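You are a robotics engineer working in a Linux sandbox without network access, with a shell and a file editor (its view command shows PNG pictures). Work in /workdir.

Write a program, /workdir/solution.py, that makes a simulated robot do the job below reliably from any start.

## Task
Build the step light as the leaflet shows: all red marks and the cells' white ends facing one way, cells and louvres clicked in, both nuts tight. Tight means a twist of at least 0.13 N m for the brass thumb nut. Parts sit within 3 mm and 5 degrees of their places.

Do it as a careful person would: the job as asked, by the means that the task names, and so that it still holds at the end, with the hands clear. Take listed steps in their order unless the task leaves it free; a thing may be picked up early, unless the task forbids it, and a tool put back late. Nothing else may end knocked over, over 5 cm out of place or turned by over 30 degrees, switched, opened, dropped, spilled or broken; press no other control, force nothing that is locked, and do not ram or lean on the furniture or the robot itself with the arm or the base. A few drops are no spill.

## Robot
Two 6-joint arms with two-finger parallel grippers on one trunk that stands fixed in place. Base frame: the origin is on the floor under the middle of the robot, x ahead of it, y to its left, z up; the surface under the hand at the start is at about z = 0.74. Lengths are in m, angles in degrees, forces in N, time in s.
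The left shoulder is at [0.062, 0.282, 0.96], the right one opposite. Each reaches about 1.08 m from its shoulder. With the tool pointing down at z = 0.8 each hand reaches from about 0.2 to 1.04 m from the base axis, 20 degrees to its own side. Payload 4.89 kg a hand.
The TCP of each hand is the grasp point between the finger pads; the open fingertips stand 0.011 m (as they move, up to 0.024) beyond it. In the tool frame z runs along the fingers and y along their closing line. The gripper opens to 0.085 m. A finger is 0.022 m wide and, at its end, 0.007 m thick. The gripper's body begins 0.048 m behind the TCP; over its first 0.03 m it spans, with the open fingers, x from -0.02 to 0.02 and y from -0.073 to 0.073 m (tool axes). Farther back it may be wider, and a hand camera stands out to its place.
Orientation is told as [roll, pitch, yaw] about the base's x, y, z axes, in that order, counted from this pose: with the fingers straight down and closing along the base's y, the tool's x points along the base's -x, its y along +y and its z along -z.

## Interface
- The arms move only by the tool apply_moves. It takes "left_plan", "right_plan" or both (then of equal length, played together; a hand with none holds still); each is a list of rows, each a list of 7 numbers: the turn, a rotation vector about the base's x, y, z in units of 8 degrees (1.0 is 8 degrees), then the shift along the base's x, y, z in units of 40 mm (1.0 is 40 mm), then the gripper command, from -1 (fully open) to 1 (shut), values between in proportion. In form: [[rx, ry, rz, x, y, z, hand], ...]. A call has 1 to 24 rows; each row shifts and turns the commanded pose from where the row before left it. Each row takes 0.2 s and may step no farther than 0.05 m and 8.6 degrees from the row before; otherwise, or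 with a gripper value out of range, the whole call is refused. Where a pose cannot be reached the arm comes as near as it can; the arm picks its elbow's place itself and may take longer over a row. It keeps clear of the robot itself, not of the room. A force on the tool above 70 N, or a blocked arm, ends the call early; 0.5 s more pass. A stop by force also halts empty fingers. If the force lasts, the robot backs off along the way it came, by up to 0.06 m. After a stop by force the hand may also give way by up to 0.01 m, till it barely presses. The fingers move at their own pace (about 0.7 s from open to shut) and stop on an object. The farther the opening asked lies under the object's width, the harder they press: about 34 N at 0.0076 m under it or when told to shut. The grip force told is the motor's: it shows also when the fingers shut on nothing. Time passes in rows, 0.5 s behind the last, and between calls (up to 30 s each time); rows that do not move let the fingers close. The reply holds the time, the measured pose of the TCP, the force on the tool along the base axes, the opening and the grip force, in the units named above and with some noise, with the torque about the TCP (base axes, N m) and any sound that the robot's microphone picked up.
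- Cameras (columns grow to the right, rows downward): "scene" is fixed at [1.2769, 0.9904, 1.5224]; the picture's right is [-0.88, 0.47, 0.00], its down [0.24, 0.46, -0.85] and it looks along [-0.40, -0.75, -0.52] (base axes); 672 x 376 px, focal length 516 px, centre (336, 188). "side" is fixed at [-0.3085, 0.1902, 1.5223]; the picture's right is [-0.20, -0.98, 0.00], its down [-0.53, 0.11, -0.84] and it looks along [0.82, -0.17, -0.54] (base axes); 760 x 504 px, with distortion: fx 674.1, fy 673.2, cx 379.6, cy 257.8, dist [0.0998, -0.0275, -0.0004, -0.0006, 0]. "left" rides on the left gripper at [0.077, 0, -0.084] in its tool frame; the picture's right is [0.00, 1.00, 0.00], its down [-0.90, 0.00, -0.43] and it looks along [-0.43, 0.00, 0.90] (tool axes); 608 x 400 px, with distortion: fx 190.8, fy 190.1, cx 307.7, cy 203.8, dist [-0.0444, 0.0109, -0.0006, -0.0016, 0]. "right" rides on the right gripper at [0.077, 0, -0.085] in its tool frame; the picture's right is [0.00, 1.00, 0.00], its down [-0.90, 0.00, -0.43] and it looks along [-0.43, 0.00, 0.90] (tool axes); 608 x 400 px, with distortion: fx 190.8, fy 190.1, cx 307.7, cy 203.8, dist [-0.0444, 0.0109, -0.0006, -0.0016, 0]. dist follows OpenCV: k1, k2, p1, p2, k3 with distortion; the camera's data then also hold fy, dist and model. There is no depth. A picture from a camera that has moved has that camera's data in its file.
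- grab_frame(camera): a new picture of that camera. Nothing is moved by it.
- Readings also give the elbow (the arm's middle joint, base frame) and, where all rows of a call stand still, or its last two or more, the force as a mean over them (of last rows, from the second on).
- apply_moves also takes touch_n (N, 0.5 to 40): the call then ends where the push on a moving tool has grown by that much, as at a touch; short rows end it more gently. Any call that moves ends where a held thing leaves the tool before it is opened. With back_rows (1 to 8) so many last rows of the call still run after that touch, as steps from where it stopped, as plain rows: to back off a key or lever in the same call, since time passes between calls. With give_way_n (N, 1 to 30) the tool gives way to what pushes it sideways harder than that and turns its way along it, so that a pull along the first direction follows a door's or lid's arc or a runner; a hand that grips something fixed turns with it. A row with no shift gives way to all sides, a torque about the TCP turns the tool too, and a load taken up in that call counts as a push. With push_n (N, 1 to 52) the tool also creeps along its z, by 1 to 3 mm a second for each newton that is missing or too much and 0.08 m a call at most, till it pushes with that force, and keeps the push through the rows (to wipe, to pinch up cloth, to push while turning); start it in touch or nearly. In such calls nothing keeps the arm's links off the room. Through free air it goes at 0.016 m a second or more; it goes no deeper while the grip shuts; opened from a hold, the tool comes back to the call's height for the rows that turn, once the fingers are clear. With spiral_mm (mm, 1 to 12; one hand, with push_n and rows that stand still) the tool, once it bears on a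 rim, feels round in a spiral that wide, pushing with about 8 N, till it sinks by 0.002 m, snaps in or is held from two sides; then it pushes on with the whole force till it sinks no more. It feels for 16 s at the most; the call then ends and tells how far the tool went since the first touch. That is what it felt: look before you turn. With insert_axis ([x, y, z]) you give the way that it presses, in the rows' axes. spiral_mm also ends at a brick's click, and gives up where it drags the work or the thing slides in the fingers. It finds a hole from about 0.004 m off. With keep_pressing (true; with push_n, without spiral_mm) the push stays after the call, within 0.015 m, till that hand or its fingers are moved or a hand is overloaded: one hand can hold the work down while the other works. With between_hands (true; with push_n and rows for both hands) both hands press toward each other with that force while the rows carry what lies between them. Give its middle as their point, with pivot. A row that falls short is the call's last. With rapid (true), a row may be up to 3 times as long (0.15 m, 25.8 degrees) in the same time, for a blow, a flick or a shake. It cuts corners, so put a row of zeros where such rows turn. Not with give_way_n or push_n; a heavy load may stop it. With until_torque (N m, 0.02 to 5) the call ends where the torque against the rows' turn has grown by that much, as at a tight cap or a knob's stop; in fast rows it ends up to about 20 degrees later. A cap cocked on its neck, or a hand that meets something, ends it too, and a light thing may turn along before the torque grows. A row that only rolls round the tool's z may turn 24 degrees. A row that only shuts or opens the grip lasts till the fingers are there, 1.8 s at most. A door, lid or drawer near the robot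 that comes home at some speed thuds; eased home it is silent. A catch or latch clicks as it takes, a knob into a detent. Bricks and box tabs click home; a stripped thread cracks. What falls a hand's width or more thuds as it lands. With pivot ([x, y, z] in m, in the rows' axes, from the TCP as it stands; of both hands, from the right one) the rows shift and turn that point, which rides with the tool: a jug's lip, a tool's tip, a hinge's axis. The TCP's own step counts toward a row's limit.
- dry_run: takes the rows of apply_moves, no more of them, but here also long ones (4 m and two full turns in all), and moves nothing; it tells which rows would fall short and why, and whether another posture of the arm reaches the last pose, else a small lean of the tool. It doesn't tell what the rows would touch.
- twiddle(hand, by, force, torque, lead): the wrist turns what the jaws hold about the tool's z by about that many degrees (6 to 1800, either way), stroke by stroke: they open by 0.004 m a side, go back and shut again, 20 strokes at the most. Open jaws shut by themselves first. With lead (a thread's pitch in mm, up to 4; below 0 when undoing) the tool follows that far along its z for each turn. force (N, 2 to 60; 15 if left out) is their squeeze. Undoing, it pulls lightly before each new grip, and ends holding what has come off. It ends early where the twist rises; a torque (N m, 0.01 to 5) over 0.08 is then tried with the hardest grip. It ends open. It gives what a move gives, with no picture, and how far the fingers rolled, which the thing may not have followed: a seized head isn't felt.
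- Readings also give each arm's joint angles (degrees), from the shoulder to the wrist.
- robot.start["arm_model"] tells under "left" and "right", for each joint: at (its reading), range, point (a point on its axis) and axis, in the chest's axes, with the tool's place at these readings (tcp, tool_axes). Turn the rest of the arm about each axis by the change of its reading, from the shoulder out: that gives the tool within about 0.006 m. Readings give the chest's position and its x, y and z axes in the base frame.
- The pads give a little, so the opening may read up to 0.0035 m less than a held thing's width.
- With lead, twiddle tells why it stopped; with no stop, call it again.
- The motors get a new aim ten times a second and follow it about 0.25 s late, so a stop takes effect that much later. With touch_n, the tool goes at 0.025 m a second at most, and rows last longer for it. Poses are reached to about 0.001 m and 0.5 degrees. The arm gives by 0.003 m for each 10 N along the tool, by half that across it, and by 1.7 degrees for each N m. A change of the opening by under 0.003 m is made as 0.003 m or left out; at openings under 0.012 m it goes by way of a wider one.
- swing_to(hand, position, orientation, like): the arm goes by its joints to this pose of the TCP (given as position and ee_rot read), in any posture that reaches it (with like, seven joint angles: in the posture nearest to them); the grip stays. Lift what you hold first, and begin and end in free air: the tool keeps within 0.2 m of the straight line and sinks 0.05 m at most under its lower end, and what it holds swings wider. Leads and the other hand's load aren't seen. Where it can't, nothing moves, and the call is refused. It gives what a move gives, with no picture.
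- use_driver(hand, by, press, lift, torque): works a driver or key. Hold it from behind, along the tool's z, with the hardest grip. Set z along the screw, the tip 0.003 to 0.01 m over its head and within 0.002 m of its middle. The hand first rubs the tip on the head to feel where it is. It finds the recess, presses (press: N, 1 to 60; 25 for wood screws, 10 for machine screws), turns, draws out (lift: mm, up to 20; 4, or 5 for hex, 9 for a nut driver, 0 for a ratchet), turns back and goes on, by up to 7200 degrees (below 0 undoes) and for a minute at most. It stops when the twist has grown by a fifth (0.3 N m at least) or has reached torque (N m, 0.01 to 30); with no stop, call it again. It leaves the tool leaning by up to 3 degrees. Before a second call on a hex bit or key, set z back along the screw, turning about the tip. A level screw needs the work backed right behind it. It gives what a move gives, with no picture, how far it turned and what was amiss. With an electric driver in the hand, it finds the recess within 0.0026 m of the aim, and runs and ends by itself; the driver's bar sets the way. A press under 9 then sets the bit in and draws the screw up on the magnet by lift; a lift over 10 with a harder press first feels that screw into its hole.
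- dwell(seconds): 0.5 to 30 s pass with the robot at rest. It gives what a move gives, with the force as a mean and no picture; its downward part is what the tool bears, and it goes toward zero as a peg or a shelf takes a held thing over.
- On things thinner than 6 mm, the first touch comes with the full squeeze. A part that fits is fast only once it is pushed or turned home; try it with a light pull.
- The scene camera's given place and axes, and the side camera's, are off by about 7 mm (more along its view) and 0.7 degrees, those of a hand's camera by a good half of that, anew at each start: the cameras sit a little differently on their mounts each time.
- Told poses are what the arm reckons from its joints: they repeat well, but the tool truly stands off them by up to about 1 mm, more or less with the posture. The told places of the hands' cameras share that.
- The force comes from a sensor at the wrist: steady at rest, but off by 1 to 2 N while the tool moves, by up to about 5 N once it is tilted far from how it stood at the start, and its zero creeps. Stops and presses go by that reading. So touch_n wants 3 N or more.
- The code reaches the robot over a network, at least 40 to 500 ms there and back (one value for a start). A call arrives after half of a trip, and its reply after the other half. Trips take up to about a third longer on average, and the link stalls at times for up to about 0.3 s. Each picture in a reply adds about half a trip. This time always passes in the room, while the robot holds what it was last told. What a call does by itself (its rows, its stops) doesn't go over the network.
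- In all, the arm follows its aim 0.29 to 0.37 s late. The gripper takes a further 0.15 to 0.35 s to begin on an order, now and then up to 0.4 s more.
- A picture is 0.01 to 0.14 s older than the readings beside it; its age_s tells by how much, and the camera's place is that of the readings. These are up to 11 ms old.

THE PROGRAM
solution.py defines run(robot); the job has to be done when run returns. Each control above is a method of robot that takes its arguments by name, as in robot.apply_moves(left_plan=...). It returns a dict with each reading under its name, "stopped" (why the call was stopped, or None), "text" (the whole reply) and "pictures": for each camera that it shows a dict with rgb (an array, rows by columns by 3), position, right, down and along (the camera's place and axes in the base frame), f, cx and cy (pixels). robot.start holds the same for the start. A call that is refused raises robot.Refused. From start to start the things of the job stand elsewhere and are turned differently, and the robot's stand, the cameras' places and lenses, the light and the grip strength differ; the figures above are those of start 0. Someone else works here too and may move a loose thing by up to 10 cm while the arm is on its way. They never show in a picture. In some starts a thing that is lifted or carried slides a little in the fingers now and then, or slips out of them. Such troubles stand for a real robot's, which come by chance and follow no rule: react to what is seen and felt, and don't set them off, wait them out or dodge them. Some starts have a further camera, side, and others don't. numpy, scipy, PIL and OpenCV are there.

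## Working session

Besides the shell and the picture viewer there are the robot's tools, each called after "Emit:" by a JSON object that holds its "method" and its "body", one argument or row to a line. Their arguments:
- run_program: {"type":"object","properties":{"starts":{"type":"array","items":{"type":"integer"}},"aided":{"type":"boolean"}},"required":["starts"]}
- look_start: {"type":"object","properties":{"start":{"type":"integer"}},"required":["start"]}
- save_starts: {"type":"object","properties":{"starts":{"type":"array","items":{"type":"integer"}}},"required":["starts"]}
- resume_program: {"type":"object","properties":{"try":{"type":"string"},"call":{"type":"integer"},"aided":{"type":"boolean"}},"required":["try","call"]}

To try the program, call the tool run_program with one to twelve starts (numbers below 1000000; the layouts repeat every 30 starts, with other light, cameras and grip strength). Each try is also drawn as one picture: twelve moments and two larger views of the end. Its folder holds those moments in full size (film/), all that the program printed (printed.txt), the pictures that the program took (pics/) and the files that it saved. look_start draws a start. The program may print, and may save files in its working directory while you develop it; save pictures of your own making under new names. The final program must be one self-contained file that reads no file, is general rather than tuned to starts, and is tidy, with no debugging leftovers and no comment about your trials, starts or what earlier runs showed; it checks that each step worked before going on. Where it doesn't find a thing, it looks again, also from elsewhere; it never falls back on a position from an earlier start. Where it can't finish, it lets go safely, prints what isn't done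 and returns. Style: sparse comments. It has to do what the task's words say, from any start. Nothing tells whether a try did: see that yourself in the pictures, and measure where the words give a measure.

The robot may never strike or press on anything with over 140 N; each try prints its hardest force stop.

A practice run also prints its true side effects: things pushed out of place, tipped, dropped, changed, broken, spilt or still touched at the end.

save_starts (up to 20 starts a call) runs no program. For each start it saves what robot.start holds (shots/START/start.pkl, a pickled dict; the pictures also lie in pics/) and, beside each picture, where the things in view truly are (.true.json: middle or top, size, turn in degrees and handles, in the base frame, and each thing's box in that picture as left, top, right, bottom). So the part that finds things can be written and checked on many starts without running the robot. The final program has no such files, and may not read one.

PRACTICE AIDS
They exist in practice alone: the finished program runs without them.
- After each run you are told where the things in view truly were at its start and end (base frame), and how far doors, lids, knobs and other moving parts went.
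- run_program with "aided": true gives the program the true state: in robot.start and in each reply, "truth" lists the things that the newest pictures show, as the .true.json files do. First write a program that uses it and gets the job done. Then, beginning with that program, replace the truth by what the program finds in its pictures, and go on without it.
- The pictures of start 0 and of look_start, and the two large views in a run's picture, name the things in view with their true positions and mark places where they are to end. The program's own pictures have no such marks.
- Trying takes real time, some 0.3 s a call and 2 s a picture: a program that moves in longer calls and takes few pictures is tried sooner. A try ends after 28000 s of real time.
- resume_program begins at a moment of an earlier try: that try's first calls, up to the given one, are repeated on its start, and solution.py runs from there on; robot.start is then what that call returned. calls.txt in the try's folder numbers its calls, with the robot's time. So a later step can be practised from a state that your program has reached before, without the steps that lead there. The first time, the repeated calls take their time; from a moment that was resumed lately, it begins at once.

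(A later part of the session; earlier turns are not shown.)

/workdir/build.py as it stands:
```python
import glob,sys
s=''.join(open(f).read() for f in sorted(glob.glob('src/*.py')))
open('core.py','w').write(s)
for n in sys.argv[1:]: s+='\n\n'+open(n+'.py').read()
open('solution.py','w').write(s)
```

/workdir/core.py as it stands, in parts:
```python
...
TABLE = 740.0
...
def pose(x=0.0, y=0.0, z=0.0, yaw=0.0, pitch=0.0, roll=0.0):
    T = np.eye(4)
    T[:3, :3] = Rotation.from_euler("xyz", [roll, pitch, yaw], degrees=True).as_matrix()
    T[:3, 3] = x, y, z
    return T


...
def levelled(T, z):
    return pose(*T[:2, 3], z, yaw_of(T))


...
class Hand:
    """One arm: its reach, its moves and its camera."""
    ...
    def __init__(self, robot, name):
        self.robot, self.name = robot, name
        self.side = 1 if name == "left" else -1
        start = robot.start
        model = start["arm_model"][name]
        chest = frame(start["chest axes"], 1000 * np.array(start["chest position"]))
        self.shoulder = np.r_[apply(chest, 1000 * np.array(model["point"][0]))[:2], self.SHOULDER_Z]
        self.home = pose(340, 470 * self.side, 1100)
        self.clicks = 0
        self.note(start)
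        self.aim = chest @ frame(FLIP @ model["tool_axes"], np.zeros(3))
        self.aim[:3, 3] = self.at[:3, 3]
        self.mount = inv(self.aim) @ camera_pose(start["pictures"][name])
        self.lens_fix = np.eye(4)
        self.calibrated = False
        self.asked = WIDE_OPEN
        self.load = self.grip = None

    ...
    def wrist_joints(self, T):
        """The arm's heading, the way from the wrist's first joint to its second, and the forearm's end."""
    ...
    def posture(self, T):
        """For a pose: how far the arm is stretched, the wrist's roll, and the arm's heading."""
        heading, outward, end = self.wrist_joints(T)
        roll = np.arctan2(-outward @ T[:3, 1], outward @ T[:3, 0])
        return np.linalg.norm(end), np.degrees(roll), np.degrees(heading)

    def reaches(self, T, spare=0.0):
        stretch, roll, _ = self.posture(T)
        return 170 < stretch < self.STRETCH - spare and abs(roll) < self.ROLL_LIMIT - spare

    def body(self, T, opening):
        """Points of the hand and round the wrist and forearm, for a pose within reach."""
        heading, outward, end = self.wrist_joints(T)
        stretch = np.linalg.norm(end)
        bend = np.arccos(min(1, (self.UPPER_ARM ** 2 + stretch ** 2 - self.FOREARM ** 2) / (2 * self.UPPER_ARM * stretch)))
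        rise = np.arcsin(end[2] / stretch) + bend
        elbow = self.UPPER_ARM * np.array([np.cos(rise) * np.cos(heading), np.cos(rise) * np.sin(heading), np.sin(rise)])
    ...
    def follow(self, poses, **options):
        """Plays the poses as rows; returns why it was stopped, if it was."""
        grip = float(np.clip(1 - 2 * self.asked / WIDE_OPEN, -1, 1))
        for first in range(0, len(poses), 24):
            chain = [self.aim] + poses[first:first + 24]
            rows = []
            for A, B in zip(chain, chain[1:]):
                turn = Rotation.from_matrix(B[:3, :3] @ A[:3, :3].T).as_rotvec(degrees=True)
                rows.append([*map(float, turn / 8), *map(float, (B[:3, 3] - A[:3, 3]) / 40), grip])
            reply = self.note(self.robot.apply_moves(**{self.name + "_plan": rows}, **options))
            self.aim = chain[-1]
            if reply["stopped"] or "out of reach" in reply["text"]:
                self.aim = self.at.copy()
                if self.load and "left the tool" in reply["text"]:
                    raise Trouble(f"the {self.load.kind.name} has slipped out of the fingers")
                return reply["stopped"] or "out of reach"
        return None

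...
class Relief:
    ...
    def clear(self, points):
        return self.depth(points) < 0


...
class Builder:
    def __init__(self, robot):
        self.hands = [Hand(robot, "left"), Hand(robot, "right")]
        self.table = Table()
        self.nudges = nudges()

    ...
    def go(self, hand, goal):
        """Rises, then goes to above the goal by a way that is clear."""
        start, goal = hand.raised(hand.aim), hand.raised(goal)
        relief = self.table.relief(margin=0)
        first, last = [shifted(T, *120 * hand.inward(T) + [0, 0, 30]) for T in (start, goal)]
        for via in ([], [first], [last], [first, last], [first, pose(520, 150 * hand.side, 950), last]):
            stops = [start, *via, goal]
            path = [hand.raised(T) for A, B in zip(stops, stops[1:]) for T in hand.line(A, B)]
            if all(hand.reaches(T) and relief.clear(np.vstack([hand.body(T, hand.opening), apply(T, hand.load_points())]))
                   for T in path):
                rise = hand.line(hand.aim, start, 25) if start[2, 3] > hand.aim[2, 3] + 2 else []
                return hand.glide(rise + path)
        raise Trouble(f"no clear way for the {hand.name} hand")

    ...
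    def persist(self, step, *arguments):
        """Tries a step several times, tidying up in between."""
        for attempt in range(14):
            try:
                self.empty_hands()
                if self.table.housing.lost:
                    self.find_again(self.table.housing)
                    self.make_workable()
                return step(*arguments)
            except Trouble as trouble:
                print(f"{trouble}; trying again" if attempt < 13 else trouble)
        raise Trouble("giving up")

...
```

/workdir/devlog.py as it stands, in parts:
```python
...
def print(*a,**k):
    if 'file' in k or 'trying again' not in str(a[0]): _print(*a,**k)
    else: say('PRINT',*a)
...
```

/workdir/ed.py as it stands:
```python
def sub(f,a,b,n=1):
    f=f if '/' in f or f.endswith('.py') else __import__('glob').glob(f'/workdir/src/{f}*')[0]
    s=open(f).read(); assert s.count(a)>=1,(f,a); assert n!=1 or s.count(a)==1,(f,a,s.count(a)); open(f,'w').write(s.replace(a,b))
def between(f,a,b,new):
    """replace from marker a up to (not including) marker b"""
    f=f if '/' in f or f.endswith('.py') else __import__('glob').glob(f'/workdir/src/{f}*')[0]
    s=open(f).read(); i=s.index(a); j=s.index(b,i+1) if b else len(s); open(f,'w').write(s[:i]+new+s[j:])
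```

```bash
cd /workdir && grep -c "out of reach" runs/01[6-9]*/trace.txt | grep -v ":0"; grep -h "TROUBLE" runs/01[78]*/trace.txt | sed 's/^\[[0-9]*\] //' | sort | uniq -c | sort -rn | head -40; cat xf.py; cat mock.py | head -80
```

```text
     41 TROUBLE in fill the housing is not where it was
     20 TROUBLE in fill the louvre cannot be brought within reach
     19 TROUBLE in find_again the louvre cannot be found
     19 TROUBLE in fill the louvre cannot be found
     18 TROUBLE in fill the lens cannot be brought within reach
     13 TROUBLE in find_again the lens cannot be found
     13 TROUBLE in fill the lens cannot be found
     11 TROUBLE in fill the cell has slipped out of the fingers
     10 TROUBLE in pick the fingers did not get the board
     10 TROUBLE in fill the louvre has slipped out of the fingers
     10 TROUBLE in fill the fingers did not get the board
     10 TROUBLE in fill the board has slipped out of the fingers
      7 TROUBLE in fill the board cannot be brought within reach
      6 TROUBLE in pick the cover is not where it was
      6 TROUBLE in fill the reflector has slipped out of the fingers
      6 TROUBLE in fill the lens has slipped out of the fingers
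      6 TROUBLE in fill the cover is not where it was
      5 TROUBLE in fill the cover has slipped out of the fingers
      3 TROUBLE in slide the reflector lies otherwise than expected
      3 TROUBLE in slide the board lies otherwise than expected
      3 TROUBLE in lower the cover has slipped out of the fingers
      3 TROUBLE in lower the board has slipped out of the fingers
      3 TROUBLE in fill the reflector lies otherwise than expected
      3 TROUBLE in fill the reflector is not where it was
      3 TROUBLE in fill the reflector cannot be brought within reach
      3 TROUBLE in fill the cover has slid in the fingers
      3 TROUBLE in fill the cover does not go in
      3 TROUBLE in fill the cell has slid in the fingers
      3 TROUBLE in fill the board lies otherwise than expected
      2 TROUBLE in set_down the cell has slipped out of the fingers
      2 TROUBLE in relay the cell has slipped out of the fingers
      2 TROUBLE in pick the reflector is not where it was
      2 TROUBLE in lower the lens has slipped out of the fingers
      2 TROUBLE in fill the nut has slipped out of the fingers
      1 TROUBLE in slide the reflector is not where it was
      1 TROUBLE in slide the board is not where it was
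      1 TROUBLE in set_down the louvre has slipped out of the fingers
      1 TROUBLE in set_down the lens has slipped out of the fingers
      1 TROUBLE in relay the reflector is not where it was
      1 TROUBLE in relay the louvre has slipped out of the fingers
run=spied(run)
"""Kinematic mock with perfect perception: exercises planner and job logic."""
import sys,types,time,pickle,glob,traceback
import dv,core
from core import *
from dv import truth,KINDS,brief
real=dict(search=core.search,Fit=core.Fit,share=core.share,sight=core.Table.sightings)
def overview(s):
    if 1<=s<=12: return dv.survey_shots(s)
    g=glob.glob(f'runs/*_start{s}/fits.pkl')
    return dv.logged(g[0].split('/')[1])[:6] if g else None
class Mock:
    class Refused(Exception): pass
    def __init__(m,s):
        m.start=pickle.load(open(f'shots/{s}/start.pkl','rb'))
        m.things=[types.SimpleNamespace(kind=KINDS[k],pose=shifted(T,z=1 if k=='cell' else 0),done=False) for k,T in truth(s) if k in KINDS and k!='leaflet']
        m.H={n:Hand(m,n) for n in('left','right')}; m.at={n:h.aim.copy() for n,h in m.H.items()}; m.w={n:85.3 for n in m.H}; m.held={n:None for n in m.H}
        m.calls=m.rows=m.pics=0; m.time=0
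    def reply(m,stopped=None,text=''):
        r=dict(stopped=stopped,text=text)
        for n,T in m.at.items():
            r[n+'_position']=T[:3,3]/1000; r[n+'_ee_rot']=Rotation.from_matrix(T[:3,:3]).as_euler('xyz',degrees=True); r[n+'_gripper_width']=m.w[n]/1000
        return r
    def support(m,t,P):
        B=[x for x in m.things if x.kind is HOUSING][0]
        for sl in SLOTS:
            if sl.kind is t.kind and apart(B.pose@sl.pose,P)<1.2: return TABLE+sl.pose[2,3]+(5.5 if t.kind is NUT else 0),sl
        return TABLE,None
    def apply_moves(m,left_plan=None,right_plan=None,touch_n=None):
        n='left' if left_plan else 'right'; rows=left_plan or right_plan; m.calls+=1; m.time+=1; text=''
        assert len(rows)<=24
        for r in rows:
            r=np.array(r); m.time+=max(.2,np.linalg.norm(r[3:6])*40/25 if touch_n else 0)
            assert np.linalg.norm(r[:3])*8<=8.6 and np.linalg.norm(r[3:6])*40<=50,r
            T=m.at[n].copy(); T[:3,:3]=Rotation.from_rotvec(r[:3]*8,degrees=True).as_matrix()@T[:3,:3]; T[:3,3]+=r[3:6]*40
            st,roll,_=m.H[n].posture(T)
            if st>816.5 or abs(roll)>175: print('   UNREACHABLE',st,roll); return m.reply(None,'out of reach')
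            ask=85.3*(1-r[6])/2
            if m.held[n] and ask>m.w[n]+1: m.held[n]=None
            if not m.held[n]:
                tip=apply(T,[0,0,-22])
                for t in m.things:
                    q=apply(inv(t.pose),tip)
                    for k,g in enumerate(t.kind.grips):
                        if ask<g.width<m.w[n]-3 and abs(q[k])<45 and abs(q[1-k])<(9 if t.kind is NUT else 4) and -6<q[2]<t.kind.size[2]+6 and not t.done: m.held[n]=(t,inv(T)@t.pose); m.w[n]=g.width
                if not m.held[n]: m.w[n]=ask
            if m.held[n]:
                t,rel=m.held[n]; P=T@rel; z,sl=m.support(t,P)
                if P[2,3]<z-.01 and touch_n:
                    T[2,3]+=z-P[2,3]; m.at[n]=T; t.pose=T@rel
                    if sl and sl.kind is not NUT: t.done=True
                    return m.reply('touch','heard: snap' if sl and sl.clicks else '')
                t.pose=P
            elif ask<1:
                tip=apply(T,corners(box(-11,11,-7,7,-24,-24))); low=tip[tip[:,2]<tip[:,2].min()+1.5].mean(0); low[2]=tip[:,2].min()
                for t in m.things:
                    q=apply(inv(t.pose),low)
                    if (abs(q[:2])<t.kind.size[:2]/2+3).all() and q[2]<t.kind.size[2]:
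                        if touch_n: T[2,3]+=t.kind.size[2]-q[2]; m.at[n]=T; return m.reply('touch')
                        t.pose=shifted(t.pose,*(T-m.at[n])[:2,3])
            m.at[n]=T
        return m.reply()
    def twiddle(m,hand,**k):
        m.held[hand][0].done=True; m.held[hand]=None; m.w[hand]=32; m.time+=150
        return m.reply('x','fingers rolled: 2000.0 rose to the torque')
def test(s,verbose=False):
    ov=overview(s)
    if ov is None: return
    m=Mock(s); core.search=real['search']
    leaf=core.search(LEAFLET,ov,(800,0),750,TABLE)[0][1]
    def near(kind,c,r): return sorted([t for t in m.things if t.kind is kind and np.hypot(*(t.pose[:2,3]-c))<r],key=lambda t:np.hypot(*(t.pose[:2,3]-c)))
    core.search=lambda kind,shots,c,r,z,most=1,least=0:[(1,leaf)] if kind is LEAFLET else [(1,t.pose.copy()) for t in near(kind,c,r)][:most]
    core.Table.sightings=lambda self,kind,shots,z,centre=None,radius=0:[(1,t.pose.copy()) for t in m.things if t.kind is kind]
    class F:
        def __init__(f,kind,guess,*a,**k):
            kind=HOUSING if kind is RIM else kind; t=near(kind,guess[:2,3],8); f.support=1.0 if t else 0; f.error=np.zeros(6)
            f.pose=min(kind.turns(t[0].pose),key=lambda U:abs(wrap(yaw_of(U)-yaw_of(guess)))) if t else guess
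            if t and kind is NUT: f.pose=guess.copy(); f.pose[:3,3]=t[0].pose[:3,3]
    core.Fit=F; core.Table.seated=lambda *a:True; core.share=lambda m,p,s,T:1 if T.ndim==2 else real['share'](m,p,s,T)
    def cal(hand,*a): hand.calibrated=True; return True
    core.calibrate=cal
```

```bash
cd /workdir && cat > tmp/e1.py <<'E'
from ed import *
sub('20','''        stretch, roll, _ = self.posture(T)
        return 170 < stretch < self.STRETCH - spare and abs(roll) < self.ROLL_LIMIT - spare
''','''        stretch, roll, _ = self.posture(T)
        return 170 < stretch < self.STRETCH - spare and abs(roll) < self.ROLL_LIMIT - spare and (T[2, 2] > 0.8 or not self.cramped(T))

    def cramped(self, T):
        """Whether a steep lean brings the hand against the forearm, or the wrist down to the table."""
        heading, _, end = self.wrist_joints(T)
        fold = self.side * (np.sin(heading) * T[0, 2] - np.cos(heading) * T[1, 2])
        return fold > 0.72 or self.SHOULDER_Z + end[2] < TABLE + 105
''')
sub('20','''        self.clicks = 0
''','''        self.clicks = self.balks = 0
''')
sub('20','''        self.aim = self.at.copy()
        if stop:
''','''        self.aim = self.at.copy()
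        self.balks = self.balks + 1 if stop else 0
        if stop:
''')
sub('80','''        """Rises, then goes to above the goal by a way that is clear."""''','''        """Rises, then goes to above the goal by a way that is clear; after a stop, by another."""''')
sub('80','''        for via in ([], [first], [last], [first, last], [first, pose(520, 150 * hand.side, 950), last]):
            stops''','''        upright = levelled(start, start[2, 3] + 60)
        vias = [[], [upright], [first], [last], [first, last], [first, pose(520, 150 * hand.side, 950), last]]
        for via in vias[hand.balks % len(vias):] + vias:
            stops''')
sub('80','''            except Trouble as trouble:
                print(f"{trouble}; trying again"''','''            except (Trouble, self.robot.Refused) as trouble:
                print(f"{trouble}; trying again"''')
sub('80','''        self.hands = [Hand(robot, "left"), Hand(robot, "right")]
''','''        self.robot = robot
        self.hands = [Hand(robot, "left"), Hand(robot, "right")]
''')
E
PYTHONPATH=. python3 tmp/e1.py && python3 build.py devlog xf && sed -n 80,120p mock.py && (python3 mock.py 1 2 3 4 5 6 7 8 9 10 11 12 > tmp/mock1.txt 2>&1 & python3 mock.py 13 14 15 16 17 18 19 20 21 22 23 24 > tmp/mock2.txt 2>&1; wait; cut -c1-200 tmp/mock1.txt tmp/mock2.txt)
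```

```text
    core.calibrate=cal
    def look(h): m.pics+=1; m.time+=.5; return types.SimpleNamespace(tool=h.at.copy())
    core.Hand.look=look
    b=Builder(m); ev=[]
    lr=b.look_round
    b.look_round=lambda *a:(lr(*a),list(ov))[1]
    for name in('relay','slide','pick'):
        def w(thing,x,f=getattr(b,name),name=name):
            T=thing.pose.copy()
            if name=='pick':
                ev.append(f'{x.hand.name[0].upper()}{thing.kind.name[:3]}'+('X' if x.grip is not thing.kind.grips[0] else '')+(f'^{tilt_of(x.hold):.0f}' if tilt_of(x.hold)>1 else '')+(f'/{x.hold[0,3]-x.hold[0,2]*22:.0f}' if abs(x.hold[0,3]-x.hold[0,2]*22)>8 else '')); return f(thing,x)
            r=f(thing,x); ev.append(f'[{name} {thing.kind.name} {apart(T,thing.pose):.0f} {r}]'); return r
        setattr(b,name,w)
    t=time.time()
    try: b.build(); b.finish(); ok='ok'
    except Trouble as e: ok='FAIL '+str(e)
    print(s,ok,f'{m.calls}c {m.pics}p {m.time:.0f}s cpu{time.time()-t:.0f}',''.join(h.name[0] for h in b.hands if h.calibrated),' '.join(ev))
if __name__=='__main__':
    for s in map(int,sys.argv[1:]): test(s)
1 ok 213c 84p 893s cpu2 lr Rcel Lcel Lcel Lboa Lref Llen Lcov Llou Llou Llou Rlou [relay louvre 45 True] Llou Lnut Lnut
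2 ok 212c 85p 904s cpu2 lr Lcel Lcel Lcel Lboa^15 Lref^20/16 [slide lens 24 True] Llen^20/32 Lcov Llou Llou Llou Llou Lnut Rnut
3 ok 217c 87p 906s cpu3 lr Rcel Rcel Rcel Lboa Lref^5 [slide lens 48 True] Llen^15 Lcov Llou Llou Rlou Rlou^5 [relay louvre 43 True] Rlou Rnut Rnut
4 ok 202c 83p 858s cpu1 lr Rcel Rcel Rcel Lboa Lref Llen^10 Rcov Rlou Rlou Rlou Rlou Rnut Rnut
5 ok 206c 85p 881s cpu2 lr Rcel Rcel Rcel Lboa Lref^20 [slide lens 72 True] Llen^20 Lcov Llou Llou Llou Rlou Lnut Lnut
6 ok 236c 89p 957s cpu3 lr Lhou [relay housing 196 True] Lcel Lcel Rcel [relay cell 117 True] Lcel Lboa Lref Llen^5 Lcov Llou Llou Llou Rlou [relay louvre 45 True] Llou Lnut Lnut
7 ok 214c 85p 905s cpu2 lr Lcel Lcel Lcel Lboa Lref^20 [slide lens 72 True] Llen^20 Rcov^5 Llou Llou Llou Rlou Lnut Rnut
8 ok 197c 83p 841s cpu1 lr Rcel Rcel Rcel Lboa Lref Llen^5 Rcov Rlou Rlou Rlou Rlou Rnut Rnut
9 ok 207c 84p 873s cpu2 lr Rcel Rcel Rcel Lboa Lref [slide lens 60 True] Llen^5 Lcov Llou Llou Llou Llou Lnut Lnut
10 ok 230c 89p 950s cpu4 lr Lcel Lcel Lcel Lboa^10 [slide reflector 72 True] Lref^10 [slide lens 144 True] Llen^10 Lcov Llou Llou Llou Rlou [relay louvre 66 True] Llou Lnut Rnut
11 ok 204c 83p 871s cpu1 lr Rcel Rcel Rcel Lboa Lref^5 Llen^10 Lcov Llou Llou Rlou Rlou Lnut Lnut
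12 ok 195c 83p 838s cpu1 lr Rcel Rcel Rcel Rboa Rref Rlen Rcov Rlou Rlou Rlou Rlou Rnut Rnut
13 ok 245c 91p 974s cpu3 lr Lcel Lcel Lcel Lboa Lref^20/-16 [slide lens 84 True] Llen^20 Lcov Llou Llou^5 [relay louvre 81 True] Llou Llou^15 [relay louvre 59 True] Llou Rlou [relay louvre 73 True] Ll
14 ok 230c 89p 957s cpu4 lr Lcel Lcel Lcel Lboa [slide reflector 24 True] Lref^20/-32 [slide lens 120 True] Llen^10 Lcov Llou Llou Llou Rlou [relay louvre 62 True] Llou Lnut Lnut
15 ok 221c 87p 929s cpu3 lr Rcel Rcel Rcel Lboa^5 [slide reflector 72 True] Lref^5 [slide lens 144 True] Llen^5 Rcov Rlou Rlou Rlou Rlou Rnut Lnut
16 ok 215c 86p 902s cpu2 lr Rcel Rcel Rcel Lboa Lref [slide lens 84 True] Llen Lcov Llou Rlou Rlou Rlou^15 [relay louvre 64 True] Rlou Rnut Rnut
17 ok 210c 85p 882s cpu2 lr Rcel Rcel Rcel Lboa Lref Llen Rcov Rlou Rlou Rlou RlouX [relay louvre 49 True] Rlou Rnut Rnut
18 ok 199c 83p 853s cpu1 lr Rcel Rcel Rcel Lboa Lref Llen^20/32 Rcov Rlou Rlou Rlou Rlou Lnut Lnut
19 ok 213c 85p 899s cpu2 lr Rcel Rcel Rcel Lboa Lref [slide lens 36 True] Llen Rcov Rlou Rlou Rlou Rlou Rnut Lnut
20 ok 221c 87p 936s cpu3 lr Rcel Rcel Rcel Lboa Lref^5 [slide lens 84 True] Llen Rcov^15/26 Rlou Rlou Rlou RlouX [relay louvre 49 True] Llou Rnut Rnut
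21 ok 209c 84p 868s cpu2 lr Lcel Lcel Lcel Lboa Lref Llen Lcov^35/23 [relay cover 115 True] Lcov Llou Llou Llou Llou Lnut Lnut
22 ok 215c 84p 919s cpu2 lr Rcel Rcel Rcel Lboa Lref^15 [slide lens 48 True] Llen^20 Lcov Llou Llou Llou Rlou Rnut Rnut
23 ok 199c 83p 854s cpu1 lr Rcel Rcel Rcel Lboa Lref^5 Llen^20/16 Rcov Rlou Rlou Rlou Rlou Lnut Lnut
24 ok 238c 89p 977s cpu3 lr Rcel Lcel Lcel Lboa Lref [slide lens 60 True] Llen Lcov Llou Rlou Rlou [relay louvre 53 True] Llou LlouX^30 [relay louvre 130 True] Llou Lnut Rnut
```

Emit:
{"method": "run_program", "body": {
  "starts": [84,85,86,87,88,89,90,91,92,93,94,95]
}}

```text
start 84: the program ran to its end; ended at 1114 s after 444 calls; force stops 0; side effects: none; picture: runs/022_start84/film.png
truly, at the start (base frame, m): step light housing middle [0.534, 0.121, 0.769], turned 39.0 degrees; green lamp board middle [0.863, 0.32, 0.751], turned -110.0 degrees; white reflector middle [0.93, 0.295, 0.755], turned -110.0 degrees; blue lens middle [0.998, 0.27, 0.753], turned -110.0 degrees; step light cover middle [0.828, -0.001, 0.757], turned -144.0 degrees; green cell middle [0.624, -0.091, 0.753], turned -152.0 degrees; green cell middle [0.644, -0.128, 0.753], turned -152.0 degrees; green cell middle [0.664, -0.166, 0.753], turned -152.0 degrees; brass thumb nut middle [0.876, -0.1, 0.746], turned 122.0 degrees; brass thumb nut middle [0.487, -0.048, 0.746], turned 102.0 degrees; black louvre middle [0.678, -0.273, 0.745], turned -175.0 degrees; black louvre middle [1.005, 0.047, 0.745], turned -76.0 degrees; black louvre middle [0.789, -0.186, 0.745], turned -91.0 degrees; black louvre middle [0.698, 0.076, 0.745], turned -51.0 degrees; cell rest middle [0.644, -0.128, 0.746], turned -152.0 degrees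; step light leaflet middle [0.984, -0.281, 0.873], turned -137.0 degrees
truly, at the end (base frame, m): step light housing middle [0.531, 0.122, 0.769], turned 38.0 degrees; green lamp board middle [0.531, 0.122, 0.765], turned -142.0 degrees; white reflector middle [0.532, 0.122, 0.772], turned -142.0 degrees; blue lens middle [0.532, 0.122, 0.78], turned -142.0 degrees; step light cover middle [0.531, 0.122, 0.775], turned 38.0 degrees; green cell middle [0.576, 0.157, 0.755], turned 38.0 degrees; green cell middle [0.531, 0.122, 0.755], turned 38.0 degrees; green cell middle [0.487, 0.087, 0.755], turned 38.0 degrees; brass thumb nut middle [0.611, 0.185, 0.794], turned 145.0 degrees; brass thumb nut middle [0.452, 0.059, 0.794], turned 155.0 degrees; black louvre middle [0.545, 0.134, 0.793], turned 39.0 degrees; black louvre middle [0.573, 0.156, 0.793], turned 38.0 degrees; black louvre middle [0.517, 0.111, 0.793], turned 39.0 degrees; black louvre middle [0.489, 0.089, 0.793], turned 39.0 degrees
The step light is built.

start 85: the program ran to its end; ended at 1220 s after 389 calls; force stops 0; side effects: none; picture: runs/022_start85/film.png
truly, at the start (base frame, m): step light housing middle [0.731, 0.145, 0.769], turned -35.0 degrees; green lamp board middle [0.853, 0.277, 0.751], turned -109.0 degrees; white reflector middle [0.921, 0.254, 0.755], turned -109.0 degrees; blue lens middle [0.99, 0.23, 0.753], turned -109.0 degrees; step light cover middle [0.816, -0.015, 0.757], turned -138.0 degrees; green cell middle [0.62, 0.096, 0.753], turned -144.0 degrees; green cell middle [0.645, 0.062, 0.753], turned -144.0 degrees; green cell middle [0.67, 0.028, 0.753], turned -144.0 degrees; brass thumb nut middle [0.639, -0.052, 0.746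], turned 74.0 degrees; brass thumb nut middle [0.512, -0.192, 0.746], turned 84.0 degrees; black louvre middle [0.837, -0.14, 0.745], turned -91.0 degrees; black louvre middle [0.755, -0.346, 0.745], turned 60.0 degrees; black louvre middle [0.601, -0.191, 0.745], turned -72.0 degrees; black louvre middle [0.669, -0.296, 0.745], turned -116.0 degrees; cell rest middle [0.644, 0.062, 0.746], turned -144.0 degrees
truly, at the end (base frame, m): step light housing middle [0.733, 0.146, 0.769], turned -36.0 degrees; green lamp board middle [0.732, 0.146, 0.765], turned 144.0 degrees; white reflector middle [0.732, 0.146, 0.772], turned 144.0 degrees; blue lens middle [0.732, 0.146, 0.78], turned 144.0 degrees; step light cover middle [0.733, 0.147, 0.775], turned -36.0 degrees; green cell middle [0.686, 0.179, 0.755], turned -35.0 degrees; green cell middle [0.733, 0.146, 0.755], turned -36.0 degrees; green cell middle [0.779, 0.113, 0.755], turned -36.0 degrees; brass thumb nut middle [0.651, 0.205, 0.794], turned 53.0 degrees; brass thumb nut middle [0.815, 0.087, 0.794], turned 61.0 degrees; black louvre middle [0.747, 0.136, 0.793], turned -35.0 degrees; black louvre middle [0.718, 0.157, 0.793], turned -35.0 degrees; black louvre middle [0.689, 0.178, 0.793], turned -35.0 degrees; black louvre middle [0.776, 0.115, 0.793], turned -35.0 degrees
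The step light is built.

start 86: the program ran to its end; ended at 1391 s after 539 calls; force stops 0; side effects: none; picture: runs/022_start86/film.png
truly, at the start (base frame, m): step light housing middle [0.746, 0.161, 0.769], turned -156.0 degrees; green lamp board middle [0.952, 0.301, 0.751], turned -144.0 degrees; white reflector middle [0.994, 0.243, 0.755], turned -144.0 degrees; blue lens middle [1.036, 0.185, 0.753], turned -144.0 degrees; step light cover middle [0.881, -0.119, 0.757], turned -137.0 degrees; green cell middle [0.622, 0.046, 0.753], turned -139.0 degrees; green cell middle [0.649, 0.014, 0.753], turned -139.0 degrees; green cell middle [0.677, -0.018, 0.753], turned -139.0 degrees; brass thumb nut middle [0.77, -0.311, 0.746], turned -130.0 degrees; brass thumb nut middle [0.61, -0.062, 0.746], turned 153.0 degrees; black louvre middle [0.798, 0.031, 0.745], turned 164.0 degrees; black louvre middle [0.774, -0.101, 0.745], turned -105.0 degrees; black louvre middle [0.593, -0.199, 0.745], turned 101.0 degrees; black louvre middle [0.652, -0.28, 0.745], turned 40.0 degrees; cell rest middle [0.648, 0.015, 0.746], turned -139.0 degrees
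truly, at the end (base frame, m): step light housing middle [0.746, 0.16, 0.769], turned -155.0 degrees; green lamp board middle [0.746, 0.159, 0.765], turned -155.0 degrees; white reflector middle [0.746, 0.159, 0.772], turned -155.0 degrees; blue lens middle [0.746, 0.159, 0.78], turned -155.0 degrees; step light cover middle [0.745, 0.159, 0.775], turned -155.0 degrees; green cell middle [0.797, 0.183, 0.755], turned -156.0 degrees; green cell middle [0.746, 0.16, 0.755], turned -155.0 degrees; green cell middle [0.694, 0.136, 0.755], turned -156.0 degrees; brass thumb nut middle [0.654, 0.118, 0.794], turned -120.0 degrees; brass thumb nut middle [0.837, 0.202, 0.794], turned -156.0 degrees; black louvre middle [0.794, 0.181, 0.793], turned -156.0 degrees; black louvre middle [0.729, 0.151, 0.793], turned -155.0 degrees; black louvre middle [0.762, 0.166, 0.793], turned -156.0 degrees; black louvre middle [0.696, 0.136, 0.793], turned -156.0 degrees
The step light is built.

start 87: the program ran to its end; ended at 995 s after 388 calls; force stops 0; side effects: none; picture: runs/022_start87/film.png
truly, at the start (base frame, m): step light housing middle [0.708, 0.197, 0.769], turned -119.0 degrees; green lamp board middle [0.944, 0.261, 0.751], turned -143.0 degrees; white reflector middle [0.988, 0.204, 0.755], turned -143.0 degrees; blue lens middle [1.032, 0.147, 0.753], turned -143.0 degrees; step light cover middle [0.849, -0.009, 0.757], turned -123.0 degrees; green cell middle [0.642, -0.056, 0.753], turned -134.0 degrees; green cell middle [0.672, -0.085, 0.753], turned -134.0 degrees; green cell middle [0.702, -0.114, 0.753], turned -134.0 degrees; brass thumb nut middle [0.795, 0.072, 0.746], turned -4.0 degrees; brass thumb nut middle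 [0.413, 0.049, 0.746], turned -167.0 degrees; black louvre middle [0.728, -0.167, 0.745], turned -56.0 degrees; black louvre middle [0.51, -0.082, 0.745], turned -6.0 degrees; black louvre middle [0.662, -0.275, 0.745], turned 167.0 degrees; black louvre middle [0.577, 0.063, 0.745], turned 133.0 degrees; cell rest middle [0.671, -0.084, 0.746], turned -134.0 degrees; step light leaflet middle [0.967, -0.177, 0.873], turned -127.0 degrees
truly, at the end (base frame, m): step light housing middle [0.708, 0.194, 0.769], turned -119.0 degrees; green lamp board middle [0.707, 0.194, 0.765], turned -120.0 degrees; white reflector middle [0.708, 0.194, 0.772], turned -119.0 degrees; blue lens middle [0.708, 0.194, 0.78], turned -119.0 degrees; step light cover middle [0.708, 0.194, 0.775], turned -120.0 degrees; green cell middle [0.736, 0.244, 0.755], turned -119.0 degrees; green cell middle [0.708, 0.194, 0.755], turned -119.0 degrees; green cell middle [0.68, 0.145, 0.755], turned -119.0 degrees; brass thumb nut middle [0.658, 0.106, 0.794], turned 70.0 degrees; brass thumb nut middle [0.757, 0.282, 0.794], turned -94.0 degrees; black louvre middle [0.681, 0.147, 0.793], turned -120.0 degrees; black louvre middle [0.717, 0.21, 0.793], turned -120.0 degrees; black louvre middle [0.699, 0.179, 0.793], turned -120.0 degrees; black louvre middle [0.734, 0.241, 0.793], turned -120.0 degrees
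The step light is built.

start 88: the program ran to its end; ended at 1210 s after 436 calls; force stops 0; side effects: none; picture: runs/022_start88/film.png
truly, at the start (base frame, m): step light housing middle [0.788, 0.215, 0.769], turned -93.0 degrees; green lamp board middle [0.96, 0.353, 0.751], turned -124.0 degrees; white reflector middle [1.02, 0.313, 0.755], turned -124.0 degrees; blue lens middle [1.08, 0.273, 0.753], turned -124.0 degrees; step light cover middle [0.975, 0.023, 0.757], turned 79.0 degrees; green cell middle [0.699, 0.002, 0.753], turned -166.0 degrees; green cell middle [0.709, -0.039, 0.753], turned -166.0 degrees; green cell middle [0.719, -0.079, 0.753], turned -166.0 degrees; brass thumb nut middle [0.705, -0.182, 0.746], turned 48.0 degrees; brass thumb nut middle [0.822, -0.282, 0.746], turned 151.0 degrees; black louvre middle [0.628, 0.065, 0.745], turned -64.0 degrees; black louvre middle [0.58, 0.007, 0.745], turned 51.0 degrees; black louvre middle [0.787, -0.165, 0.745], turned 29.0 degrees; black louvre middle [0.854, -0.084, 0.745], turned 75.0 degrees; cell rest middle [0.709, -0.038, 0.746], turned -166.0 degrees
truly, at the end (base frame, m): step light housing middle [0.79, 0.214, 0.769], turned -92.0 degrees; green lamp board middle [0.79, 0.214, 0.765], turned 87.0 degrees; white reflector middle [0.79, 0.214, 0.772], turned 87.0 degrees; blue lens middle [0.79, 0.214, 0.78], turned 87.0 degrees; step light cover middle [0.79, 0.214, 0.775], turned -92.0 degrees; green cell middle [0.793, 0.271, 0.756], turned -92.0 degrees; green cell middle [0.79, 0.214, 0.755], turned -92.0 degrees; green cell middle [0.788, 0.157, 0.755], turned -92.0 degrees; brass thumb nut middle [0.794, 0.315, 0.794], turned -96.0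 degrees; brass thumb nut middle [0.786, 0.113, 0.794], turned 76.0 degrees; black louvre middle [0.793, 0.268, 0.793], turned -93.0 degrees; black louvre middle [0.791, 0.232, 0.793], turned -93.0 degrees; black louvre middle [0.788, 0.16, 0.793], turned -93.0 degrees; black louvre middle [0.79, 0.196, 0.793], turned -93.0 degrees
The step light is built.

start 89: the program ran to its end; ended at 984 s after 373 calls; force stops 0; side effects: none; picture: runs/022_start89/film.png
truly, at the start (base frame, m): step light housing middle [0.695, 0.086, 0.769], turned -61.0 degrees; green lamp board middle [0.886, 0.274, 0.751], turned -119.0 degrees; white reflector middle [0.949, 0.239, 0.755], turned -119.0 degrees; blue lens middle [1.012, 0.205, 0.753], turned -119.0 degrees; step light cover middle [0.936, -0.028, 0.757], turned 138.0 degrees; green cell middle [0.699, -0.121, 0.753], turned -130.0 degrees; green cell middle [0.731, -0.148, 0.753], turned -130.0 degrees; green cell middle [0.763, -0.175, 0.753], turned -130.0 degrees; brass thumb nut middle [0.641, -0.23, 0.746], turned 134.0 degrees; brass thumb nut middle [0.704, -0.365, 0.746], turned -93.0 degrees; black louvre middle [0.882, -0.225, 0.745], turned -70.0 degrees; black louvre middle [0.755, -0.31, 0.745], turned 66.0 degrees; black louvre middle [0.486, 0.075, 0.745], turned -51.0 degrees; black louvre middle [0.591, -0.301, 0.745], turned -149.0 degrees; cell rest middle [0.73, -0.147, 0.746], turned -130.0 degrees; parts rest middle [0.949, 0.239, 0.745], turned -119.0 degrees
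truly, at the end (base frame, m): step light housing middle [0.693, 0.087, 0.769], turned -61.0 degrees; green lamp board middle [0.693, 0.087, 0.765], turned 119.0 degrees; white reflector middle [0.693, 0.087, 0.772], turned 119.0 degrees; blue lens middle [0.693, 0.087, 0.78], turned 119.0 degrees; step light cover middle [0.693, 0.088, 0.775], turned -61.0 degrees; green cell middle [0.665, 0.137, 0.755], turned -61.0 degrees; green cell middle [0.693, 0.087, 0.755], turned -61.0 degrees; green cell middle [0.721, 0.038, 0.755], turned -60.0 degrees; brass thumb nut middle [0.644, 0.176, 0.794], turned -124.0 degrees; brass thumb nut middle [0.742, -0.001, 0.794], turned -174.0 degrees; black louvre middle [0.719, 0.041, 0.793], turned -61.0 degrees; black louvre middle [0.702, 0.073, 0.793], turned -61.0 degrees; black louvre middle [0.667, 0.136, 0.793], turned -61.0 degrees; black louvre middle [0.684, 0.104, 0.793], turned -61.0 degrees
The step light is built.

start 90: the program ran to its end; ended at 1242 s after 515 calls; force stops 0; side effects: none; picture: runs/022_start90/film.png
truly, at the start (base frame, m): step light housing middle [0.642, 0.077, 0.769], turned 141.0 degrees; green lamp board middle [0.837, 0.296, 0.751], turned -116.0 degrees; white reflector middle [0.902, 0.265, 0.755], turned -116.0 degrees; blue lens middle [0.967, 0.233, 0.753], turned -116.0 degrees; step light cover middle [0.804, -0.02, 0.757], turned -140.0 degrees; green cell middle [0.599, -0.059, 0.753], turned -137.0 degrees; green cell middle [0.628, -0.09, 0.753], turned -137.0 degrees; green cell middle [0.657, -0.12, 0.753], turned -137.0 degrees; brass thumb nut middle [0.531, -0.217, 0.746], turned -178.0 degrees; brass thumb nut middle [0.603,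 0.007, 0.746], turned 33.0 degrees; black louvre middle [0.951, -0.018, 0.745], turned 91.0 degrees; black louvre middle [0.85, -0.128, 0.745], turned 179.0 degrees; black louvre middle [0.715, -0.319, 0.745], turned 95.0 degrees; black louvre middle [0.462, -0.062, 0.745], turned 107.0 degrees; cell rest middle [0.627, -0.089, 0.746], turned -137.0 degrees
truly, at the end (base frame, m): step light housing middle [0.64, 0.075, 0.769], turned 141.0 degrees; green lamp board middle [0.64, 0.074, 0.765], turned 141.0 degrees; white reflector middle [0.64, 0.074, 0.772], turned 141.0 degrees; blue lens middle [0.639, 0.074, 0.78], turned 141.0 degrees; step light cover middle [0.639, 0.074, 0.775], turned 141.0 degrees; green cell middle [0.684, 0.039, 0.755], turned 142.0 degrees; green cell middle [0.64, 0.075, 0.755], turned 141.0 degrees; green cell middle [0.595, 0.11, 0.755], turned 142.0 degrees; brass thumb nut middle [0.561, 0.138, 0.794], turned 128.0 degrees; brass thumb nut middle [0.719, 0.012, 0.794], turned -44.0 degrees; black louvre middle [0.597, 0.108, 0.793], turned 141.0 degrees; black louvre middle [0.653, 0.063, 0.793], turned 142.0 degrees; black louvre middle [0.625, 0.085, 0.793], turned 142.0 degrees; black louvre middle [0.681, 0.04, 0.793], turned 142.0 degrees
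The step light is built.

start 91: the program ran to its end; ended at 1087 s after 409 calls; force stops 0; side effects: none; picture: runs/022_start91/film.png
truly, at the start (base frame, m): step light housing middle [0.742, 0.17, 0.769], turned 79.0 degrees; green lamp board middle [0.888, 0.455, 0.751], turned -172.0 degrees; white reflector middle [0.898, 0.384, 0.755], turned -172.0 degrees; blue lens middle [0.907, 0.312, 0.753], turned -172.0 degrees; step light cover middle [0.85, 0.032, 0.757], turned -155.0 degrees; green cell middle [0.546, 0.025, 0.753], turned -142.0 degrees; green cell middle [0.572, -0.008, 0.753], turned -142.0 degrees; green cell middle [0.598, -0.041, 0.753], turned -142.0 degrees; brass thumb nut middle [0.57, 0.1, 0.746], turned 21.0 degrees; brass thumb nut middle [0.443, -0.06, 0.746], turned -137.0 degrees; black louvre middle [0.645, -0.061, 0.745], turned -44.0 degrees; black louvre middle [0.573, -0.177, 0.745], turned 70.0 degrees; black louvre middle [0.469, -0.093, 0.745], turned 128.0 degrees; black louvre middle [0.838, -0.124, 0.745], turned -35.0 degrees; cell rest middle [0.572, -0.007, 0.746], turned -142.0 degrees; parts rest middle [0.898, 0.384, 0.745], turned -172.0 degrees
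truly, at the end (base frame, m): step light housing middle [0.741, 0.169, 0.769], turned 78.0 degrees; green lamp board middle [0.741, 0.169, 0.765], turned -102.0 degrees; white reflector middle [0.741, 0.169, 0.772], turned -102.0 degrees; blue lens middle [0.741, 0.169, 0.78], turned -102.0 degrees; step light cover middle [0.742, 0.169, 0.775], turned 78.0 degrees; green cell middle [0.73, 0.113, 0.756], turned 79.0 degrees; green cell middle [0.741, 0.169, 0.755], turned 78.0 degrees; green cell middle [0.753, 0.225, 0.755], turned 79.0 degrees; brass thumb nut middle [0.762, 0.268, 0.794], turned 112.0 degrees; brass thumb nut middle [0.721, 0.07, 0.794], turned 136.0 degrees; black louvre middle [0.738, 0.151, 0.793], turned 78.0 degrees; black louvre middle [0.745, 0.187, 0.793], turned 78.0 degrees; black louvre middle [0.731, 0.116, 0.793], turned 78.0 degrees; black louvre middle [0.753, 0.222, 0.793], turned 78.0 degrees
The step light is built.

start 92: the program did not end by itself; ended at 702 s after 302 calls; force stops 0; side effects: sl louvre3 is still touched; picture: runs/022_start92/film.png
truly, at the start (base frame, m): step light housing middle [0.705, 0.201, 0.769], turned -147.0 degrees; green lamp board middle [1.002, 0.31, 0.751], turned -160.0 degrees; white reflector middle [1.026, 0.242, 0.755], turned -160.0 degrees; blue lens middle [1.05, 0.175, 0.753], turned -160.0 degrees; step light cover middle [0.854, -0.007, 0.757], turned 25.0 degrees; green cell middle [0.587, -0.002, 0.753], turned -101.0 degrees; green cell middle [0.629, -0.01, 0.753], turned -101.0 degrees; green cell middle [0.67, -0.018, 0.753], turned -101.0 degrees; brass thumb nut middle [0.785, -0.176, 0.746], turned -149.0 degrees; brass thumb nut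 middle [0.519, -0.031, 0.746], turned -132.0 degrees; black louvre middle [0.379, 0.006, 0.745], turned 61.0 degrees; black louvre middle [0.74, 0.113, 0.745], turned -56.0 degrees; black louvre middle [0.527, -0.108, 0.745], turned 30.0 degrees; black louvre middle [0.709, -0.139, 0.745], turned -156.0 degrees; cell rest middle [0.628, -0.01, 0.746], turned -101.0 degrees
truly, at the end (base frame, m): step light housing middle [0.705, 0.201, 0.769], turned -147.0 degrees; green lamp board middle [0.705, 0.201, 0.765], turned -147.0 degrees; white reflector middle [0.705, 0.201, 0.772], turned -147.0 degrees; blue lens middle [0.705, 0.2, 0.78], turned -147.0 degrees; step light cover middle [0.705, 0.201, 0.775], turned -147.0 degrees; green cell middle [0.658, 0.17, 0.755], turned -147.0 degrees; green cell middle [0.705, 0.201, 0.755], turned -147.0 degrees; green cell middle [0.753, 0.232, 0.755], turned -147.0 degrees; brass thumb nut middle [0.785, -0.176, 0.746], turned -149.0 degrees; brass thumb nut middle [0.519, -0.031, 0.746], turned -132.0 degrees; black louvre middle [0.379, 0.006, 0.745], turned 61.0 degrees; black louvre middle [0.74, 0.113, 0.745], turned -56.0 degrees; black louvre middle [0.527, -0.108, 0.745], turned 30.0 degrees; black louvre middle [0.701, 0.015, 0.746], turned -153.0 degrees; cell rest middle [0.628, -0.01, 0.746], turned -101.0 degrees; step light leaflet middle [1.004, -0.215, 0.873], turned -127.0 degrees

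start 93: the program ran to its end; ended at 969 s after 453 calls; force stops 0; side effects: none; picture: runs/022_start93/film.png
truly, at the start (base frame, m): step light housing middle [0.686, 0.151, 0.769], turned -43.0 degrees; green lamp board middle [0.906, 0.312, 0.751], turned -130.0 degrees; white reflector middle [0.962, 0.266, 0.755], turned -130.0 degrees; blue lens middle [1.017, 0.22, 0.753], turned -130.0 degrees; step light cover middle [0.807, -0.005, 0.757], turned -123.0 degrees; green cell middle [0.594, 0.053, 0.753], turned -111.0 degrees; green cell middle [0.633, 0.038, 0.753], turned -111.0 degrees; green cell middle [0.672, 0.023, 0.753], turned -111.0 degrees; brass thumb nut middle [0.512, 0.089, 0.746], turned 84.0 degrees; brass thumb nut middle [0.584, -0.122, 0.746], turned -89.0 degrees; black louvre middle [0.853, 0.158, 0.745], turned -134.0 degrees; black louvre middle [0.554, -0.224, 0.745], turned 177.0 degrees; black louvre middle [0.913, -0.055, 0.745], turned 8.0 degrees; black louvre middle [0.715, -0.268, 0.745], turned -53.0 degrees; cell rest middle [0.632, 0.038, 0.746], turned -111.0 degrees; parts rest middle [0.962, 0.266, 0.745], turned -130.0 degrees
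truly, at the end (base frame, m): step light housing middle [0.686, 0.151, 0.769], turned -43.0 degrees; green lamp board middle [0.686, 0.151, 0.765], turned 137.0 degrees; white reflector middle [0.686, 0.151, 0.772], turned 137.0 degrees; blue lens middle [0.687, 0.151, 0.78], turned 137.0 degrees; step light cover middle [0.686, 0.15, 0.775], turned -43.0 degrees; green cell middle [0.644, 0.19, 0.755], turned -42.0 degrees; green cell middle [0.686, 0.151, 0.756], turned -42.0 degrees; green cell middle [0.728, 0.113, 0.756], turned -42.0 degrees; brass thumb nut middle [0.512, 0.089, 0.746], turned 84.0 degrees; brass thumb nut middle [0.584, -0.122, 0.746], turned -89.0 degrees; black louvre middle [0.875, 0.133, 0.745], turned -142.0 degrees; black louvre middle [0.554, -0.224, 0.745], turned 177.0 degrees; black louvre middle [0.913, -0.055, 0.745], turned 8.0 degrees; black louvre middle [0.715, -0.268, 0.745], turned -53.0 degrees
the louvre has slid in the fingers
giving up
Not done: louvre, louvre, louvre, louvre, nut, nut

start 94: the program ran to its end; ended at 995 s after 371 calls; force stops 0; side effects: none; picture: runs/022_start94/film.png
truly, at the start (base frame, m): step light housing middle [0.717, 0.14, 0.769], turned 143.0 degrees; green lamp board middle [0.871, 0.298, 0.751], turned -144.0 degrees; white reflector middle [0.913, 0.239, 0.755], turned -144.0 degrees; blue lens middle [0.955, 0.181, 0.753], turned -144.0 degrees; step light cover middle [0.884, -0.109, 0.757], turned -129.0 degrees; green cell middle [0.618, 0.049, 0.753], turned -119.0 degrees; green cell middle [0.655, 0.029, 0.753], turned -119.0 degrees; green cell middle [0.692, 0.009, 0.753], turned -119.0 degrees; brass thumb nut middle [0.73, -0.044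, 0.746], turned 175.0 degrees; brass thumb nut middle [0.578, -0.208, 0.746], turned -164.0 degrees; black louvre middle [0.652, -0.293, 0.745], turned -84.0 degrees; black louvre middle [0.628, -0.136, 0.745], turned -119.0 degrees; black louvre middle [0.783, -0.005, 0.745], turned 143.0 degrees; black louvre middle [0.743, -0.192, 0.745], turned 24.0 degrees; cell rest middle [0.654, 0.03, 0.746], turned -119.0 degrees
truly, at the end (base frame, m): step light housing middle [0.716, 0.141, 0.769], turned 143.0 degrees; green lamp board middle [0.716, 0.141, 0.765], turned 143.0 degrees; white reflector middle [0.716, 0.141, 0.772], turned 143.0 degrees; blue lens middle [0.716, 0.141, 0.78], turned 143.0 degrees; step light cover middle [0.715, 0.141, 0.775], turned 143.0 degrees; green cell middle [0.762, 0.107, 0.755], turned 144.0 degrees; green cell middle [0.716, 0.141, 0.755], turned 144.0 degrees; green cell middle [0.67, 0.175, 0.755], turned 144.0 degrees; brass thumb nut middle [0.635, 0.202, 0.794], turned 89.0 degrees; brass thumb nut middle [0.797, 0.081, 0.794], turned 144.0 degrees; black louvre middle [0.672, 0.173, 0.793], turned 143.0 degrees; black louvre middle [0.73, 0.13, 0.793], turned 143.0 degrees; black louvre middle [0.701, 0.152, 0.793], turned 143.0 degrees; black louvre middle [0.759, 0.109, 0.793], turned 143.0 degrees
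The step light is built.

start 95: the program ran to its end; ended at 1093 s after 370 calls; force stops 0; side effects: none; picture: runs/022_start95/film.png
truly, at the start (base frame, m): step light housing middle [0.66, 0.134, 0.769], turned -171.0 degrees; green lamp board middle [0.946, 0.289, 0.751], turned -140.0 degrees; white reflector middle [0.992, 0.234, 0.755], turned -140.0 degrees; blue lens middle [1.038, 0.178, 0.753], turned -140.0 degrees; step light cover middle [0.798, -0.046, 0.757], turned -79.0 degrees; green cell middle [0.598, -0.042, 0.753], turned -158.0 degrees; green cell middle [0.614, -0.081, 0.753], turned -158.0 degrees; green cell middle [0.629, -0.12, 0.753], turned -158.0 degrees; brass thumb nut middle [0.699, -0.139, 0.746], turned 39.0 degrees; brass thumb nut middle [0.529, -0.172, 0.746], turned 59.0 degrees; black louvre middle [0.484, 0.114, 0.745], turned -149.0 degrees; black louvre middle [0.775, -0.234, 0.745], turned 154.0 degrees; black louvre middle [0.673, -0.2, 0.745], turned 150.0 degrees; black louvre middle [0.596, -0.312, 0.745], turned -152.0 degrees; cell rest middle [0.613, -0.08, 0.746], turned -158.0 degrees
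truly, at the end (base frame, m): step light housing middle [0.659, 0.134, 0.769], turned -172.0 degrees; green lamp board middle [0.658, 0.133, 0.765], turned -171.0 degrees; white reflector middle [0.659, 0.134, 0.772], turned -172.0 degrees; blue lens middle [0.658, 0.134, 0.78], turned -172.0 degrees; step light cover middle [0.658, 0.133, 0.775], turned -172.0 degrees; green cell middle [0.602, 0.126, 0.755], turned -172.0 degrees; green cell middle [0.659, 0.134, 0.755], turned -172.0 degrees; green cell middle [0.715, 0.142, 0.755], turned -172.0 degrees; brass thumb nut middle [0.759, 0.149, 0.794], turned 65.0 degrees; brass thumb nut middle [0.559, 0.119, 0.794], turned 83.0 degrees; black louvre middle [0.676, 0.136, 0.793], turned -172.0 degrees; black louvre middle [0.605, 0.125, 0.793], turned -172.0 degrees; black louvre middle [0.711, 0.141, 0.793], turned -172.0 degrees; black louvre middle [0.64, 0.13, 0.793], turned -172.0 degrees
The step light is built.
```

```bash
cd /workdir && cp -r src tmp/src_022; ls -la runs/022_start92; cat runs/022_start92/printed.txt; tail -12 runs/022_start92/trace.txt | sed 's/  */ /g' | cut -c1-260; tail -4 runs/022_start92/calls.txt | cut -c1-400
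```

```text
total 1568
drwxr-xr-x  4 agent agent    4096 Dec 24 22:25 .
drwxr-xr-x 85 agent agent    4096 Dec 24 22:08 ..
-rw-r--r--  1 agent agent    7015 Jan  1  1970 calls.txt
drwxr-xr-x  2 agent agent    4096 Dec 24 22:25 film
-rw-r--r--  1 agent agent 1427970 Jan  1  1970 film.png
drwxr-xr-x  2 agent agent    4096 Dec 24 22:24 pics
-rw-r--r--  1 agent agent       0 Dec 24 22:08 printed.txt
-rw-r--r--  1 agent agent   91560 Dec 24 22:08 solution.py
-rw-r--r--  1 agent agent   51170 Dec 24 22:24 trace.txt
[296] apply l 6 t=690.4 [682.1 51.6 840.3] [0.1, 0.2, 27.3] F [-0.25, 0.51, 0.71] M [0.01, -0.04, 0.01] w 70.5 0.0 
[297] frame left # 77
[297] fit 187 louvre [76, 77] [ 701.1 15.54 739.9 -152.78 -0.73 0.78] d [-1.48 -0. -2.02 0.29 -1.03 -0.09] sup 1.00 n 228 err [0.16 0.07 0.32]
[297] fit 188 louvre [76, 77] [ 701.15 15.58 740. -152.68 -0. 0. ] d [-0.07 -0.02 -0. 0. -0. 0.11] sup 0.99 n 228 err [0.05 0.06 0.16]
[297] fit 189 louvre [76, 77] [ 701.11 15.54 739.89 -152.79 -0.72 0.76] d [-0.5 0.09 -0.12 0.3 -1.01 0.04] sup 1.00 n 228 err [0.16 0.07 0.32]
[297] fit 190 louvre [76, 77] [ 701.15 15.58 740. -152.68 -0. 0. ] d [-0.06 -0.02 -0. 0. -0. 0.11] sup 0.99 n 228 err [0.05 0.06 0.16]
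[298] apply l 5 t=693.4 [701.2 15.2 827.8] [0.0, -0.1, 27.3] F [-0.2, 0.4, 0.52] M [-0.12, 0.0, 0.01] w 70.5 0.0 
[299] apply l 11 {'touch_n': 6} t=696.8 [701.6 15.1 778.6] [0.0, -0.1, 27.3] F [-0.2, 0.1, 1.0] M [-0.02, -0.03, 0.02] w 70.5 0.0 
[300] frame left # 78
[300] fit 191 louvre [78] [ 701.42 15.72 740. -152.67 -0. 0. ] d [-0.3 0. 0. -0. 0. 0.01] sup 1.00 n 114 err [0.06 0.06 0.18]
[300] fit 192 louvre [76, 77, 78] [ 701.28 15.64 740. -152.68 -0. 0. ] d [ 0.16 0. 0. 0. 0. -0.01] sup 1.00 n 342 err [0.04 0.04 0.12]
[301] apply l 7 {'touch_n': 6} t=700.0 [701. 15.3 762.1] [0.0, -0.1, 27.3] F [0.0, 0.3, 0.7] M [-0.04, 0.03, 0.02] w 70.5 0.0 
299 696.8 s apply_moves
300 697.2 s grab_frame
301 700.0 s apply_moves
302 702.1 s apply_moves
```

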